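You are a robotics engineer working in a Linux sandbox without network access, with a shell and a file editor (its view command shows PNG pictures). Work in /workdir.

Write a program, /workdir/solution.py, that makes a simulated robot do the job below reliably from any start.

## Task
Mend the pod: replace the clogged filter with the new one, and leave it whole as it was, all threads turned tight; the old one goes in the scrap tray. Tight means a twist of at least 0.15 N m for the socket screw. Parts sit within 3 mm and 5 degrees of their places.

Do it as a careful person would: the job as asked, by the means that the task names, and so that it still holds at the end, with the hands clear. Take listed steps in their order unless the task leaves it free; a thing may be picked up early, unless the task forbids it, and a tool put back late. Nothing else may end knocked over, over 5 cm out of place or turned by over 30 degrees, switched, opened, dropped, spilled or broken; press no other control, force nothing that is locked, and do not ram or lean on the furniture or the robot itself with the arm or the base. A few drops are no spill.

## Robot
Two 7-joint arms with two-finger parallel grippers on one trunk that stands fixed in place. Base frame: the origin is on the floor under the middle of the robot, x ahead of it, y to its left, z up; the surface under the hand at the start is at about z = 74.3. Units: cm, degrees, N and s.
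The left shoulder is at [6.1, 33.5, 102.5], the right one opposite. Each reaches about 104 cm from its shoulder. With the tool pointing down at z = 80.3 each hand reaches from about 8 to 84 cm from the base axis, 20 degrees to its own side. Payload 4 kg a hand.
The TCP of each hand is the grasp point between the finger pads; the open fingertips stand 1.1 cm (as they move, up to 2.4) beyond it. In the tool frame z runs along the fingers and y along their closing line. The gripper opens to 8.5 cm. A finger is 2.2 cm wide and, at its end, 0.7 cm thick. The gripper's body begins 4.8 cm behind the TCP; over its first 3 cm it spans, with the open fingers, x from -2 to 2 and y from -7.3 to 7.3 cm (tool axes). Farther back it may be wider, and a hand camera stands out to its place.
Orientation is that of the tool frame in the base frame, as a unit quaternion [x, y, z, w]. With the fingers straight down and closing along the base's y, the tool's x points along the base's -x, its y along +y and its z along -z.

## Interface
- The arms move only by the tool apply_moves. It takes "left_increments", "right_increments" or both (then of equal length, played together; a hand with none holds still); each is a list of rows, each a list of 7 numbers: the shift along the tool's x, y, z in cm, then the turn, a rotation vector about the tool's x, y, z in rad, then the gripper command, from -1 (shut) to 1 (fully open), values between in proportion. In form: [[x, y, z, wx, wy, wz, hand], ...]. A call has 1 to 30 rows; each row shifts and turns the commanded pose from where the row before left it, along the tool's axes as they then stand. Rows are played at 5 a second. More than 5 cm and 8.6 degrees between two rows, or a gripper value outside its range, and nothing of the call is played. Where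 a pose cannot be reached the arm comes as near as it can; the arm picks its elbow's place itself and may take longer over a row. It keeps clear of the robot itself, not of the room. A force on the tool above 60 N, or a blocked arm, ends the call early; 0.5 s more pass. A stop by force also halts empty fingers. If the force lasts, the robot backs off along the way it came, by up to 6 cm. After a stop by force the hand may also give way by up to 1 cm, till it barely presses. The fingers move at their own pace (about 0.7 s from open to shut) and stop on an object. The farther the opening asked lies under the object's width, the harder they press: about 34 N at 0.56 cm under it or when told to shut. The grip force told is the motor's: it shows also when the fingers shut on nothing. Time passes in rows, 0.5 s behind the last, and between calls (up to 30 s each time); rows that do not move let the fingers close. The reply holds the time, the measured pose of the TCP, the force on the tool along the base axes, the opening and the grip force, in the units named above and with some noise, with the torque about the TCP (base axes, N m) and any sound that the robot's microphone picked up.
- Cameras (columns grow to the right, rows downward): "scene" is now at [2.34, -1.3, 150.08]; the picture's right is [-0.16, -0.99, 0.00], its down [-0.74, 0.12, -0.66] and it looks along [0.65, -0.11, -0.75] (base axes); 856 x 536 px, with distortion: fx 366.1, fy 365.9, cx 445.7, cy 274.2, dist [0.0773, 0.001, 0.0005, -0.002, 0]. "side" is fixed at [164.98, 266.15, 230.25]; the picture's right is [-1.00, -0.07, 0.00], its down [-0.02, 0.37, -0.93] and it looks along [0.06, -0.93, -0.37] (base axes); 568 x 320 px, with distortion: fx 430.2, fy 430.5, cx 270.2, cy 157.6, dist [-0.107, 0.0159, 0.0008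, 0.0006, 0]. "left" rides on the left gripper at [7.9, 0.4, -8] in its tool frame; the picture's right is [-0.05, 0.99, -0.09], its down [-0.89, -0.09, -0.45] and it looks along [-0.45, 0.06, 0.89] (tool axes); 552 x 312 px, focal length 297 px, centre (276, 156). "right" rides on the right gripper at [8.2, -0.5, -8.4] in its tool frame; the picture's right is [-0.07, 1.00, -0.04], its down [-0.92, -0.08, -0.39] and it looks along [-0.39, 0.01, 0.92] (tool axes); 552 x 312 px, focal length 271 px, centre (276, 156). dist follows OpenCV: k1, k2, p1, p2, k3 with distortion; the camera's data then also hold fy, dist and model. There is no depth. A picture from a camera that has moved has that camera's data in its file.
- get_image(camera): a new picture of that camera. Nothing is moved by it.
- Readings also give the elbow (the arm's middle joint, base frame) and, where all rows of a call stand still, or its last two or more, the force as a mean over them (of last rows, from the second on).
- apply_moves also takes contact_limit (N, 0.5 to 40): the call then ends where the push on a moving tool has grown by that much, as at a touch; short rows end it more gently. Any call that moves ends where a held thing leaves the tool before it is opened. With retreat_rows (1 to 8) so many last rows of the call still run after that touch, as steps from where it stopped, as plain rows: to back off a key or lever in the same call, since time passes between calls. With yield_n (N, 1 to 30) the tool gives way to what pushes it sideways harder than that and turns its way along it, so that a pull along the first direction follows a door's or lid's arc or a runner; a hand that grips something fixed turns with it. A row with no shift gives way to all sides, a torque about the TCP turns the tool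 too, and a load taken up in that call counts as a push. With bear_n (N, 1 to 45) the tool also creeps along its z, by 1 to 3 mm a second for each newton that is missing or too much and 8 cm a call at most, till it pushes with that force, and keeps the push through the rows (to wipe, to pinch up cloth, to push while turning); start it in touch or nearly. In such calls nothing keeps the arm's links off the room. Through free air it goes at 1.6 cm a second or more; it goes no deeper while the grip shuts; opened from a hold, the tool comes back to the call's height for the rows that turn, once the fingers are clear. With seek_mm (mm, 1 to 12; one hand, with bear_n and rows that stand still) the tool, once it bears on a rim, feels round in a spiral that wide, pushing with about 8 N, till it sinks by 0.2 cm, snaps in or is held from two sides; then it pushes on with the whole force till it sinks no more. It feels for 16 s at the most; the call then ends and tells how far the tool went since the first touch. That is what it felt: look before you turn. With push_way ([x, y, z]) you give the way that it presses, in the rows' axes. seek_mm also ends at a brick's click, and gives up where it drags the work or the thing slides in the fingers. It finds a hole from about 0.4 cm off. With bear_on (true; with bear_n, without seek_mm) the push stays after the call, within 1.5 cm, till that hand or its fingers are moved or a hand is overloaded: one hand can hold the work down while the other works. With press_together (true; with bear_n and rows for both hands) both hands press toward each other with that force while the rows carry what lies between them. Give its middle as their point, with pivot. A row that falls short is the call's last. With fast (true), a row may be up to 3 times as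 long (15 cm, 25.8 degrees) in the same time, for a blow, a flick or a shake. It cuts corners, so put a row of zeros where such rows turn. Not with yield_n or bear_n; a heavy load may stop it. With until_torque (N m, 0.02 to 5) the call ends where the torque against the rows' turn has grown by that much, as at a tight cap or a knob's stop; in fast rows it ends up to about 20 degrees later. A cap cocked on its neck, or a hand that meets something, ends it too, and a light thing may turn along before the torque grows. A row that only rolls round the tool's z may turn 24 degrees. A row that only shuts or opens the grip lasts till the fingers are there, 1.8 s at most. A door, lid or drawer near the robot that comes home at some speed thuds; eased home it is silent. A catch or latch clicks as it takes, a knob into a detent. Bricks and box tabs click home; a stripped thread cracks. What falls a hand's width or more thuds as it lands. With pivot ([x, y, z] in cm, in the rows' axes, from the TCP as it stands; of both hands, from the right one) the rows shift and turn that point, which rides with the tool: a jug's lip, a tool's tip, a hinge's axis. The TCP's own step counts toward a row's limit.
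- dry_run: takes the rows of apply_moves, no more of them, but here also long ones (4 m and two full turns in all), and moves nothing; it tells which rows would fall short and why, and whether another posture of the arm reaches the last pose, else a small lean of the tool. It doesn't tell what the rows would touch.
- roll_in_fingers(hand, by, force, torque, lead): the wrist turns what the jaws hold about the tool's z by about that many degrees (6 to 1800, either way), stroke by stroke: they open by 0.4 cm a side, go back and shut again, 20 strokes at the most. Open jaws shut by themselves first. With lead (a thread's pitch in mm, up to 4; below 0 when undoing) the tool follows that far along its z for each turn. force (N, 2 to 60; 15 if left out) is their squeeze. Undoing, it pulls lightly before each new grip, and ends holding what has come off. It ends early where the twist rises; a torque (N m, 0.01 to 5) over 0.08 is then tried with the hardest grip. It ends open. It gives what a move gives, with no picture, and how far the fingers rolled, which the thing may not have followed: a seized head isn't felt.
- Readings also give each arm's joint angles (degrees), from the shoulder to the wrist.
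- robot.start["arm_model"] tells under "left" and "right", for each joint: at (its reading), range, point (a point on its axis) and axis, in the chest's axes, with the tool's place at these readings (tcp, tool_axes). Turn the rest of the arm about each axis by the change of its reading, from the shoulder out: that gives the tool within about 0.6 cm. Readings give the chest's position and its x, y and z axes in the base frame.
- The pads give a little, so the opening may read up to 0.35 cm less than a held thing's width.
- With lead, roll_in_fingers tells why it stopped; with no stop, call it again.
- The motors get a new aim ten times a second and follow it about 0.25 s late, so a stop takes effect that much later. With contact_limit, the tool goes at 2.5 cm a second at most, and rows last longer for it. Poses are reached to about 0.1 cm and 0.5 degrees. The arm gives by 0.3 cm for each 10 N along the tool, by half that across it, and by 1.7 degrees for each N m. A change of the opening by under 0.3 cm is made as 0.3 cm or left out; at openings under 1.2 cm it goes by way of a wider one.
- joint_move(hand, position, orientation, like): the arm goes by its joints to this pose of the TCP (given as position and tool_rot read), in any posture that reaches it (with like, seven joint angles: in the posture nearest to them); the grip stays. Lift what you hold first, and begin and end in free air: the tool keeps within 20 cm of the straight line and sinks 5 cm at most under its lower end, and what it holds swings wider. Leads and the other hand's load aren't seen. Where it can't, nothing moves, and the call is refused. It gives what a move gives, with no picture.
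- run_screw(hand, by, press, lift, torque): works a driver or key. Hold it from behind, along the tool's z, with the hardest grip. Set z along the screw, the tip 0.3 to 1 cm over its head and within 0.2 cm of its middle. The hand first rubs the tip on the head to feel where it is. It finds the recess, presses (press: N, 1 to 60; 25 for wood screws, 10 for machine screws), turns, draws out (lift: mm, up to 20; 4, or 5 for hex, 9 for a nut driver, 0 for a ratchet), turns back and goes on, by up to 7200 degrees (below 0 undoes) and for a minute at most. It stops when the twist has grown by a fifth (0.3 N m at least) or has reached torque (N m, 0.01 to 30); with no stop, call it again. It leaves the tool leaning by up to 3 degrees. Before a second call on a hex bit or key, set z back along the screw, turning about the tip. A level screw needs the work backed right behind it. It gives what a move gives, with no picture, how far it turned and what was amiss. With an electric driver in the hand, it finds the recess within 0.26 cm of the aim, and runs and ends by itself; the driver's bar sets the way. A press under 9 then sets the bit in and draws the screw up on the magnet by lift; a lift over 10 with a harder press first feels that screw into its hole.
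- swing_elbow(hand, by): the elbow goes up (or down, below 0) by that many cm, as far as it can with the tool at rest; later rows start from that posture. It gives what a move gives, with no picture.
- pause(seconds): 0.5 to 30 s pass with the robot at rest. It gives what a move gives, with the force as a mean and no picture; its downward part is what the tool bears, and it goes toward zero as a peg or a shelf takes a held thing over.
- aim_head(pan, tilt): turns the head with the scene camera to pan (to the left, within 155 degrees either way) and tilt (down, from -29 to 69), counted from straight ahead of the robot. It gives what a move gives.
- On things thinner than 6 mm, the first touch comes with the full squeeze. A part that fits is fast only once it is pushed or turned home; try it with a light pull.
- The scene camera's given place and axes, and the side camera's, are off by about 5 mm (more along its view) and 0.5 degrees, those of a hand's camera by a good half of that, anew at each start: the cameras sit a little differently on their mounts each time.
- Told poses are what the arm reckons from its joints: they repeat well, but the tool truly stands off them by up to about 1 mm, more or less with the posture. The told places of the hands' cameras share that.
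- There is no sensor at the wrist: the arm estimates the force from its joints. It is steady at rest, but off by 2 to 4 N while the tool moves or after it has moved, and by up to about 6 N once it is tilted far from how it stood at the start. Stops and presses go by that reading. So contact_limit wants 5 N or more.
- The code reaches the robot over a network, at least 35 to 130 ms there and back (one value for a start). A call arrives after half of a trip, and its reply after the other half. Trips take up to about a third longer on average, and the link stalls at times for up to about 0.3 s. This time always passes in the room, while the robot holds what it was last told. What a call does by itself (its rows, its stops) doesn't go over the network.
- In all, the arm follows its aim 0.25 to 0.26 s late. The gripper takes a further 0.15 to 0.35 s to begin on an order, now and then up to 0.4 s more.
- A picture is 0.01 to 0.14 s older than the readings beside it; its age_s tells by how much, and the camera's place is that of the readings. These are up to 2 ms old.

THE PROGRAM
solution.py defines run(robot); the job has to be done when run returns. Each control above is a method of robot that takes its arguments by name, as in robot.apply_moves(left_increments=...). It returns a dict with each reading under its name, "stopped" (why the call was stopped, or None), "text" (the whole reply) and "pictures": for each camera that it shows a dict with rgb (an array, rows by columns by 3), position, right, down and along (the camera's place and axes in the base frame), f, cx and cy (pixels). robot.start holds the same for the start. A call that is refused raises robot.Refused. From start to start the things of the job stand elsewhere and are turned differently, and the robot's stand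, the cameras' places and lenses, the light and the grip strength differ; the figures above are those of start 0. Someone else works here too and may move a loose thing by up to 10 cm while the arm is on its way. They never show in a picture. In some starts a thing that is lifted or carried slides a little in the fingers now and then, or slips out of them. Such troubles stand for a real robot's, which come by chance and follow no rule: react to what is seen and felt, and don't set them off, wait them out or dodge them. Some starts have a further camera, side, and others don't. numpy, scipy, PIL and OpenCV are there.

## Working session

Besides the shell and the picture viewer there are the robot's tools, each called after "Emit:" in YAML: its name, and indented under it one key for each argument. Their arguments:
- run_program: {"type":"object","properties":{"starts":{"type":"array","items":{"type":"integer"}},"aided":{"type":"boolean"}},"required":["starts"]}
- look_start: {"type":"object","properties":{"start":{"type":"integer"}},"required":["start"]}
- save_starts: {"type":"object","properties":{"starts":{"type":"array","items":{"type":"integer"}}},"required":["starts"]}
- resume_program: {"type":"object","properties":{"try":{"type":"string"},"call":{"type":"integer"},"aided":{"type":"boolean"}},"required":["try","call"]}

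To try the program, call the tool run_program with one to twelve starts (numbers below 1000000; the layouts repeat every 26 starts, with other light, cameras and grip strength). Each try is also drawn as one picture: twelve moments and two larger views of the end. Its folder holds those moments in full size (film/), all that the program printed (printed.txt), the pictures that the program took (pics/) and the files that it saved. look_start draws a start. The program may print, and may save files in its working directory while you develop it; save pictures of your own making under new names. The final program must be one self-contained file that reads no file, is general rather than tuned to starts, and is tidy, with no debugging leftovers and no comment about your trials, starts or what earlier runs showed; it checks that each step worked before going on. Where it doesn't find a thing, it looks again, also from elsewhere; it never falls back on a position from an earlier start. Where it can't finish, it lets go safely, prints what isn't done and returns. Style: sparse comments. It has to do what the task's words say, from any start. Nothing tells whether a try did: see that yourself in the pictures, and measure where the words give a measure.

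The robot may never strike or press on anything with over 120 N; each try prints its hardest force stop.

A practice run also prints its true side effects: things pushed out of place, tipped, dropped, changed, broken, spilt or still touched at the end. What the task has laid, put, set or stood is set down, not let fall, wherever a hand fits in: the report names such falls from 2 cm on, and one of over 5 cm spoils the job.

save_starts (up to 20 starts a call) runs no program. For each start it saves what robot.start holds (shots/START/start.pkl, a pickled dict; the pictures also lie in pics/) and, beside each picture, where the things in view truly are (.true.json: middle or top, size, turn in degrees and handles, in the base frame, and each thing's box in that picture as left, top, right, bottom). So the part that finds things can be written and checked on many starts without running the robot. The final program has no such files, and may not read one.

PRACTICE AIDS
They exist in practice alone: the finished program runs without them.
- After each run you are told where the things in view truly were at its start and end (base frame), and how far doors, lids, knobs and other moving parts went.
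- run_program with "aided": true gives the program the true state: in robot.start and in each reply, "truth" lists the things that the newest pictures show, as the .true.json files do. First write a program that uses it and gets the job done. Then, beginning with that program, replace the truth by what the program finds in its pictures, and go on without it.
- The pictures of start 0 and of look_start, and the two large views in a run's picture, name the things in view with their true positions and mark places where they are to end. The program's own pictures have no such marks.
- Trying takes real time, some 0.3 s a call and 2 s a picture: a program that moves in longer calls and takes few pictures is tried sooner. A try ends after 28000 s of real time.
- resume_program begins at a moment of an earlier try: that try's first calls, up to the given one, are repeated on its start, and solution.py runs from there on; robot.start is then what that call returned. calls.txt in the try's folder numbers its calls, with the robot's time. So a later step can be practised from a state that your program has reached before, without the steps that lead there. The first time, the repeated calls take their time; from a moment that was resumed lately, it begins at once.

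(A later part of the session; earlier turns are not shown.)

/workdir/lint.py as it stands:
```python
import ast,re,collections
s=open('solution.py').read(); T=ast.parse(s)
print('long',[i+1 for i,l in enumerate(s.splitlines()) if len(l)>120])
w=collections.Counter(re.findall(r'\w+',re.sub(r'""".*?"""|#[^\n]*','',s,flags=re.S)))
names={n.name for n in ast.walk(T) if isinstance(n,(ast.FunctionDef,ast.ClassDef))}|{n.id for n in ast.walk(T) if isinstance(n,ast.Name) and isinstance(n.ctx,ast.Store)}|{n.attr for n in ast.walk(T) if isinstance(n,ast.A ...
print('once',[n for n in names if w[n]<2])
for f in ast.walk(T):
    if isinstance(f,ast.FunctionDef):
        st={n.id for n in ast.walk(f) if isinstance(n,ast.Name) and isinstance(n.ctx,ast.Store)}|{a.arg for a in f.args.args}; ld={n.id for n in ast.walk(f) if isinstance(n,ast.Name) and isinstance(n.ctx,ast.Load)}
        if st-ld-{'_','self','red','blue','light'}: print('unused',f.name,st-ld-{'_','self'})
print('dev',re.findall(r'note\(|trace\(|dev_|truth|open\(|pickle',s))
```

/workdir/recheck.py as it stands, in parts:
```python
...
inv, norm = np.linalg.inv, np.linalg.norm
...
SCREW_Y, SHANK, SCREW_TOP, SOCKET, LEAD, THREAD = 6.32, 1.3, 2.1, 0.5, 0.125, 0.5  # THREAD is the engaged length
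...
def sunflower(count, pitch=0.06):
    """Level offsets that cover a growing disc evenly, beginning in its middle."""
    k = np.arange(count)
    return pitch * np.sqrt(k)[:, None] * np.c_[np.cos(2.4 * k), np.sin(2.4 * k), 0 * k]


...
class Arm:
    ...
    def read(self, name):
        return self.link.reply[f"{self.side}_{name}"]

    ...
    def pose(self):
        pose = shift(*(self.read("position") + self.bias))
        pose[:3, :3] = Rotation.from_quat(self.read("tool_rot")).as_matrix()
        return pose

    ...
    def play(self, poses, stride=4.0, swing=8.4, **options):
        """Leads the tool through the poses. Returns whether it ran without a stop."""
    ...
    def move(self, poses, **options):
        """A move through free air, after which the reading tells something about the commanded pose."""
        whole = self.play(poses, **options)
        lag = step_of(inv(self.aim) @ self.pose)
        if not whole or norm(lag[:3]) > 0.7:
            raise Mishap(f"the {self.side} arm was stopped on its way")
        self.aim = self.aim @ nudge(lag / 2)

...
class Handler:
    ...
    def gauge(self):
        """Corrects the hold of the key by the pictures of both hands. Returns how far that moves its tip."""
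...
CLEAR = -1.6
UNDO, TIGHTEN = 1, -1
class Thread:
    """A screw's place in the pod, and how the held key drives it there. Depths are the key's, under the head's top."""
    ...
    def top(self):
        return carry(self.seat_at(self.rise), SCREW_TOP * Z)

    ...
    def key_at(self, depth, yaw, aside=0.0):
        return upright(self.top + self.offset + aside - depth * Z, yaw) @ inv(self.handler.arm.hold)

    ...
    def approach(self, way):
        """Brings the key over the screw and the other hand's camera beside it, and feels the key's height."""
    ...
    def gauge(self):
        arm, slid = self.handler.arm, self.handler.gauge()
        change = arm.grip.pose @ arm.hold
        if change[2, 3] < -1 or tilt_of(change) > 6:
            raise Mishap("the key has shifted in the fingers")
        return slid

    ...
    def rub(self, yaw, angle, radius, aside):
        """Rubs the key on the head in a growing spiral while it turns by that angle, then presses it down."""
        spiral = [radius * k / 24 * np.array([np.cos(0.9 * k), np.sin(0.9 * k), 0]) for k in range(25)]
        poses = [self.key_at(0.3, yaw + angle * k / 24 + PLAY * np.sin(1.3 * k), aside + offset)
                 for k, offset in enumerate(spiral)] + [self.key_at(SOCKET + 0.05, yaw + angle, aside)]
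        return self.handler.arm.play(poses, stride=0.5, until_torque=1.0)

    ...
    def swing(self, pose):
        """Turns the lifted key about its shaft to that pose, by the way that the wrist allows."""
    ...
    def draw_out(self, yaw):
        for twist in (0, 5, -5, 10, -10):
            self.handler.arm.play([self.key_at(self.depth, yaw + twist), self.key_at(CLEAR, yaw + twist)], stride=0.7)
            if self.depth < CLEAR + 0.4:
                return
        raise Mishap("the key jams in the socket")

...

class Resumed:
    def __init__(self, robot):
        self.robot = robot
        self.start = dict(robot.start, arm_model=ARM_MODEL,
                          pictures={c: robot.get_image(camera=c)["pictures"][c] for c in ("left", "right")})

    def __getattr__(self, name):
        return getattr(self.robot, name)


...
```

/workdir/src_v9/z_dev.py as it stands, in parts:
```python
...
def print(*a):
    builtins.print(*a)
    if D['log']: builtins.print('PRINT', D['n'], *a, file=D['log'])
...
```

View /workdir/pics/end_055.png

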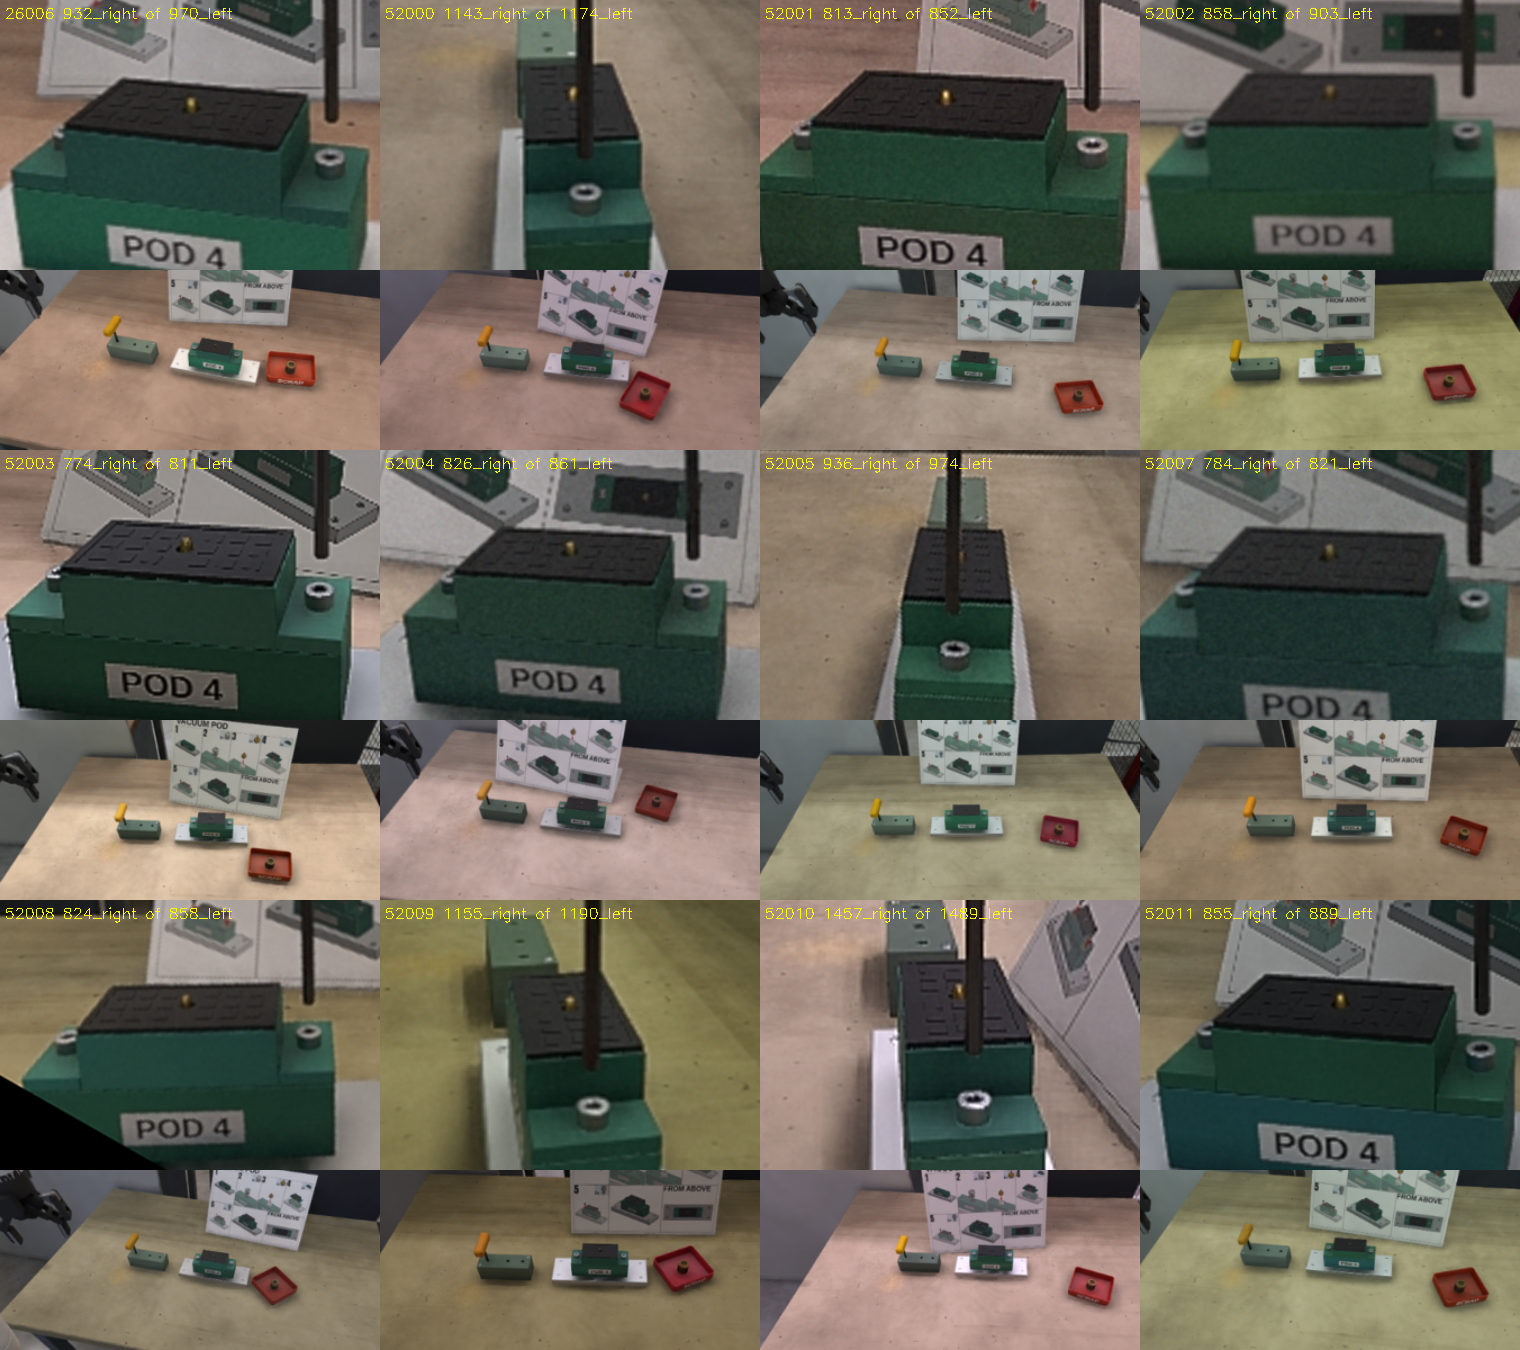

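View /workdir/pics/a.png

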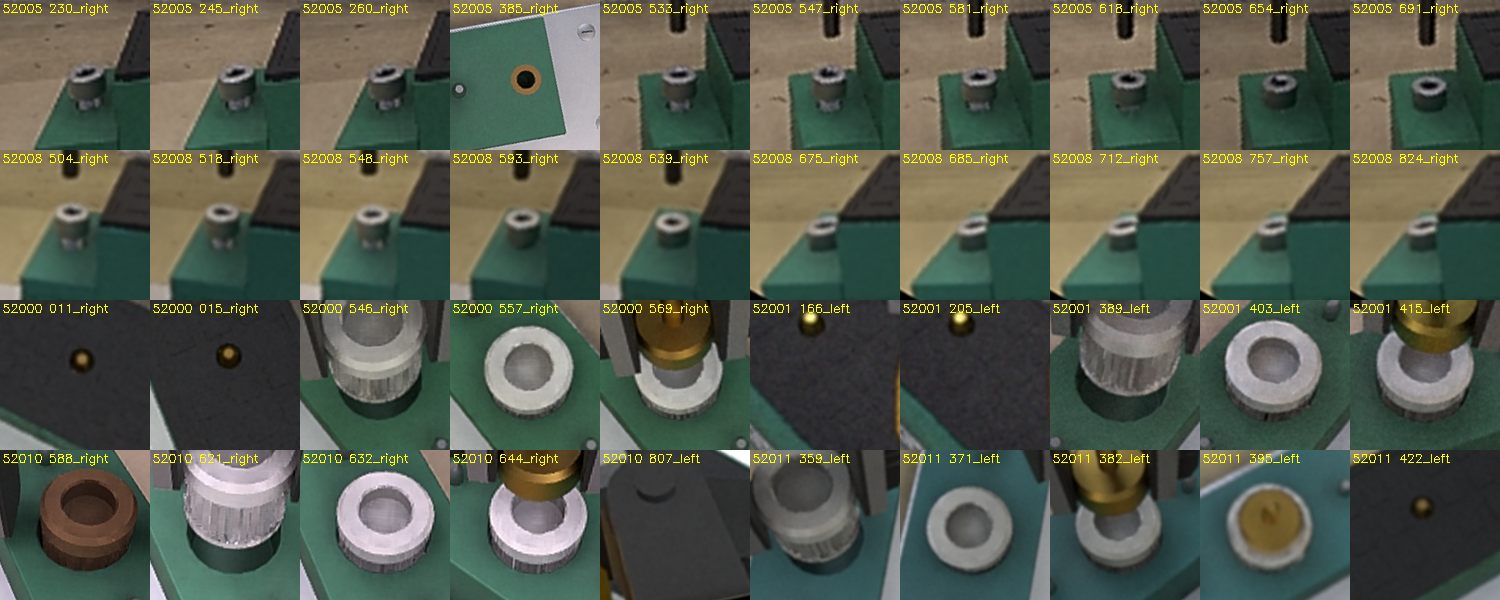

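```bash
cd /workdir && cat ty.sh; grep -n "^LEAD\|^THREAD\|LEAD,\|THREAD =" final_c.py | head; grep -h "eased" runs/04[0-3]*/log.txt | tail -24 | cut -c1-200; python3 - <<'EOF'
s=open('recheck.py').read()
i=s.index('class Resumed')
probe='''
def screw_truth(self):
    for camera in ("right", "left"):
        for t in self.handler.link.robot.get_image(camera=camera).get("truth") or []:
            if t["name"].endswith("socket screw") and norm(np.array(t["centre"]) - self.top) < 3:
                return t["centre"], t["yaw"]


def probe(self):
    self.approach(TIGHTEN)
    arm = self.handler.arm
    before = screw_truth(self)
    print("screw", self.side, "before", before)
    for phase in (0, 30, 0, 30, 15, 45):
        yaw = self.start - (self.start - before[1] - phase) % 60
        for aside in sunflower(4, 0.08):
            self.swing(self.key_at(CLEAR, yaw, aside))
            self.gauge()
            arm.move([self.key_at(-0.3, yaw, aside)])
            arm.play([self.key_at(SOCKET + 0.05, yaw, aside)], stride=0.5)
            if not self.seated:
                self.rub(yaw, 0, 0.3, aside)
            if self.seated:
                break
            self.draw_out(yaw)
        if self.seated:
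            break
    self.offset[:2] += 0.7 * (self.handler.bench.key.pose[:2, 3] - self.top[:2] - self.offset[:2])
    print("seated", self.seated, "phase", phase, arm.read("ft_torque")[2], screw_truth(self))
    for k in range(1, 22):
        arm.play([self.key_at(SOCKET + 0.2, yaw - 3 * k)])
        torque = arm.read("ft_torque")[2]
        print("  key", -3 * k, "twist", torque, "screw", screw_truth(self))
        if torque > 1.3:
            break
    arm.play([self.key_at(SOCKET + 0.2, yaw - 3 * k + 7)])
    print("  eased", arm.read("ft_torque")[2], screw_truth(self))
    self.draw_out(yaw - 3 * k + 7)
    print("  out", screw_truth(self))


Thread.tighten = probe


'''
open('probe.py','w').write(s[:i]+probe+s[i:])
EOF
cp probe.py solution.py
```

```text
#!/bin/bash
awk -v a=$3 -v b=$4 '$1>=a && $1<=b' /workdir/runs/$(printf %03d $1)_start$2/truth.txt | awk 'NR%2==1' | python3 -c "
import sys,re
for l in sys.stdin:
    s=re.findall(r'socscr \[(\S+) (\S+) (\S+)\] y(\S+) t(\S+)',l); k=re.findall(r'hexkey \[(\S+) (\S+) (\S+)\] y(\S+) t(\S+)',l)
    if k and s:
        k=k[0]; s=min(s,key=lambda s:abs(float(s[1])-float(k[1])))
        if abs(float(k[1])-float(s[1]))<3: print(l.split()[0],'z'+s[2][1:-1],'y'+s[3][:-2],'t'+s[4],'r%d'%int((float(k[3])-float(s[3])+30)%60-30),'d%d,%d'%(round(10*(float(k[0])-float(s[0]))),round(10*(float(k[1])-float(s[1])))),'t'+k[4],end='|')
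"; echo
373:SCREW_Y, SHANK, SCREW_TOP, SOCKET, LEAD, THREAD = 6.32, 1.3, 2.1, 0.5, 0.125, 0.5  # THREAD is the engaged length
1632:        return np.clip(self.turns * LEAD, 0, THREAD)
1936:        thread.turns, thread.flats = THREAD / LEAD, None
764 1293.3 eased 0.70 -0.02 [-0.01 0.19 0.41] 0.47 -0.12
919 1483.1 eased 0.74 -0.06 [0.15 -0.04 0.10 0.36 0.59] 0.61 -0.04
722 1115.0 eased 1.11 0.19 [0.20 0.22 0.34 0.58 0.66] 0.53 -0.04
877 1292.5 eased 0.81 0.18 [0.24 0.23 0.40] 0.43 0.04
1259 3101.3 eased 0.44 -0.12 [-0.10 -0.13 0.10] 0.51 0.03
1477 3354.9 eased 0.36 -0.43 [-0.29] 0.53 0.30
973 1534.6 eased 0.76 -0.01 [-0.01 0.16 0.50] 0.46 0.04
1133 1721.5 eased 0.92 -0.12 [-0.01 -0.02 0.44 0.47] 0.52 -0.17
838 1278.2 eased 1.18 0.31 [0.20 0.16 0.26 0.49 0.68] 0.49 -0.04
1052 1561.6 eased 0.82 0.08 [0.29 0.17 0.20 0.18 0.20 0.23 0.20 0.11 0.24 0.06 0.10 0.30 0.54] 0.56 0.27
1021 1516.5 eased 0.63 -0.09 [0.01 -0.11 0.09 0.00 0.45] 0.53 -0.04
1178 1709.0 eased 0.53 -0.30 [-0.34 0.05 -0.10 0.17] 0.54 0.00
719 1084.8 eased 0.80 0.06 [0.06 -0.06 -0.01 0.16 0.44] 0.51 -0.04
879 1287.9 eased 0.58 0.04 [0.01 0.05 0.03 0.25] 0.49 0.00
903 1215.4 eased 0.82 0.21 [0.28 0.16 0.00 0.26 0.68] 0.54 -0.04
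1277 1633.3 eased 0.84 -0.02 [0.14] 0.46 -0.21
980 1412.9 eased 0.65 0.05 [0.09 0.05 0.05 0.27] 0.48 -0.00
1271 1717.2 eased 0.63 0.17 [0.11 0.03 -0.07 0.25 0.43] 0.55 -0.01
843 1388.4 eased 0.94 0.04 [0.10 0.12 0.50] 0.55 0.04
1078 1711.8 eased 0.83 0.22 [0.27 0.21 0.16 0.49] 0.55 0.17
861 1255.4 eased 0.55 -0.19 [-0.25 -0.15 -0.05 0.32] 0.50 0.00
1137 1603.9 eased 0.44 -0.09 [-0.21 -0.29 -0.20 -0.25 0.03] 0.55 -0.04
838 1407.2 eased 0.86 -0.17 [-0.10 -0.16 -0.05 0.05 0.38] 0.52 -0.04
995 1606.7 eased 0.84 -0.07 [-0.02 0.01 -0.09 0.01 0.20 0.46] 0.54 -0.09
```

Emit:
resume_program:
  try: "055_start26006"
  call: 916
  aided: true

```text
start 26006: the program ran to its end; ended at 1618 s after 215 calls; force stops 0; side effects: none; picture: runs/057_start26006/film.png
truly, at the start (base frame, cm): new filter middle [56.8, -0.8, 74.6], turned -176.0 degrees; touch valve middle [68.1, 23.9, 81.6], turned -87.0 degrees; suction plate middle [68.1, 23.9, 81.0], turned -87.0 degrees; socket screw middle [67.8, 30.2, 79.9], turned -87.0 degrees; socket screw middle [68.5, 17.6, 79.9], turned -87.0 degrees; scrap tray top [73.4, 2.1, 73.5], turned -81.0 degrees; tee handle hex key middle [65.9, 54.4, 79.4], turned -87.0 degrees; scrap tray middle [73.4, 2.1, 74.6], turned -81.0 degrees
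truly, at the end (base frame, cm): suction plate middle [68.1, 23.9, 81.0], turned -87.0 degrees; socket screw middle [67.8, 30.2, 79.9], turned 107.0 degrees; socket screw middle [68.5, 17.6, 79.9], turned -102.0 degrees; clogged filter middle [73.4, 2.2, 75.0], turned -51.0 degrees; scrap tray top [73.4, 2.1, 73.5], turned -81.0 degrees; tee handle hex key middle [65.9, 54.3, 79.4], turned -87.0 degrees
screw 1 before ([67.8, 30.2, 79.9], 137.0)
seated True phase 30 0.23 ([67.8, 30.2, 79.9], 137.0)
  key -3 twist 0.13 screw ([67.8, 30.2, 79.9], 137.0)
  key -6 twist 0.39 screw ([67.8, 30.2, 79.9], 137.0)
  key -9 twist 0.68 screw ([67.8, 30.2, 79.9], 135.0)
  key -12 twist 0.62 screw ([67.8, 30.2, 79.9], 132.0)
  key -15 twist 0.79 screw ([67.8, 30.2, 79.9], 129.0)
  key -18 twist 0.74 screw ([67.8, 30.2, 79.9], 127.0)
  key -21 twist 0.74 screw ([67.8, 30.2, 79.9], 124.0)
  key -24 twist 0.94 screw ([67.8, 30.2, 79.9], 121.0)
  key -27 twist 1.01 screw ([67.8, 30.2, 79.9], 118.0)
  key -30 twist 1.02 screw ([67.8, 30.2, 79.9], 115.0)
  key -33 twist 1.17 screw ([67.8, 30.2, 79.9], 113.0)
  key -36 twist 1.25 screw ([67.8, 30.2, 79.9], 110.0)
  key -39 twist 1.34 screw ([67.8, 30.2, 79.9], 107.0)
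  eased -0.05 ([67.8, 30.2, 79.9], 107.0)
  out ([67.8, 30.2, 79.9], 107.0)
screw -1 before ([68.5, 17.6, 79.9], -81.0)
seated True phase 30 0.07 ([68.5, 17.6, 79.9], -81.0)
  key -3 twist 0.07 screw ([68.5, 17.6, 79.9], -81.0)
  key -6 twist 0.45 screw ([68.5, 17.6, 79.9], -81.0)
  key -9 twist 0.91 screw ([68.5, 17.6, 79.9], -82.0)
  key -12 twist 1.0 screw ([68.5, 17.6, 79.9], -85.0)
  key -15 twist 0.98 screw ([68.5, 17.6, 79.9], -88.0)
  key -18 twist 1.02 screw ([68.5, 17.6, 79.9], -91.0)
  key -21 twist 1.01 screw ([68.5, 17.6, 79.9], -94.0)
  key -24 twist 1.2 screw ([68.5, 17.6, 79.9], -96.0)
  key -27 twist 1.26 screw ([68.5, 17.6, 79.9], -99.0)
  key -30 twist 1.32 screw ([68.5, 17.6, 79.9], -102.0)
  eased 0.02 ([68.5, 17.6, 79.9], -102.0)
  out ([68.5, 17.6, 79.9], -102.0)
```

```bash
cd /workdir && cp final_c.py solution.py && cmp solution.py runs/055_start52011/solution.py && echo restored; cat runs/057*/printed.txt
```

```text
restored
screw 1 before ([67.8, 30.2, 79.9], 137.0)
seated True phase 30 0.23 ([67.8, 30.2, 79.9], 137.0)
  key -3 twist 0.13 screw ([67.8, 30.2, 79.9], 137.0)
  key -6 twist 0.39 screw ([67.8, 30.2, 79.9], 137.0)
  key -9 twist 0.68 screw ([67.8, 30.2, 79.9], 135.0)
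  key -12 twist 0.62 screw ([67.8, 30.2, 79.9], 132.0)
  key -15 twist 0.79 screw ([67.8, 30.2, 79.9], 129.0)
  key -18 twist 0.74 screw ([67.8, 30.2, 79.9], 127.0)
  key -21 twist 0.74 screw ([67.8, 30.2, 79.9], 124.0)
  key -24 twist 0.94 screw ([67.8, 30.2, 79.9], 121.0)
  key -27 twist 1.01 screw ([67.8, 30.2, 79.9], 118.0)
  key -30 twist 1.02 screw ([67.8, 30.2, 79.9], 115.0)
  key -33 twist 1.17 screw ([67.8, 30.2, 79.9], 113.0)
  key -36 twist 1.25 screw ([67.8, 30.2, 79.9], 110.0)
  key -39 twist 1.34 screw ([67.8, 30.2, 79.9], 107.0)
  eased -0.05 ([67.8, 30.2, 79.9], 107.0)
  out ([67.8, 30.2, 79.9], 107.0)
screw -1 before ([68.5, 17.6, 79.9], -81.0)
seated True phase 30 0.07 ([68.5, 17.6, 79.9], -81.0)
  key -3 twist 0.07 screw ([68.5, 17.6, 79.9], -81.0)
  key -6 twist 0.45 screw ([68.5, 17.6, 79.9], -81.0)
  key -9 twist 0.91 screw ([68.5, 17.6, 79.9], -82.0)
  key -12 twist 1.0 screw ([68.5, 17.6, 79.9], -85.0)
  key -15 twist 0.98 screw ([68.5, 17.6, 79.9], -88.0)
  key -18 twist 1.02 screw ([68.5, 17.6, 79.9], -91.0)
  key -21 twist 1.01 screw ([68.5, 17.6, 79.9], -94.0)
  key -24 twist 1.2 screw ([68.5, 17.6, 79.9], -96.0)
  key -27 twist 1.26 screw ([68.5, 17.6, 79.9], -99.0)
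  key -30 twist 1.32 screw ([68.5, 17.6, 79.9], -102.0)
  eased 0.02 ([68.5, 17.6, 79.9], -102.0)
  out ([68.5, 17.6, 79.9], -102.0)
```

```bash
cd /workdir && cmp solution.py runs/052_start26014/solution.py && cmp solution.py runs/055_start52011/solution.py && echo "solution.py is the tested file" && python3 lint.py && grep -n "open(\|truth\|pickle\|#DEV" solution.py; grep -c "slipped out" runs/05[25]_*/printed.txt | grep -v ":0"; grep -l "the key" runs/05[25]_*/printed.txt | wc -l
```

```text
solution.py is the tested file
long []
once ['run']
dev []
runs/052_start26015/printed.txt:2
runs/052_start26018/printed.txt:1
runs/052_start26020/printed.txt:1
runs/052_start26021/printed.txt:1
runs/055_start52002/printed.txt:1
10
```

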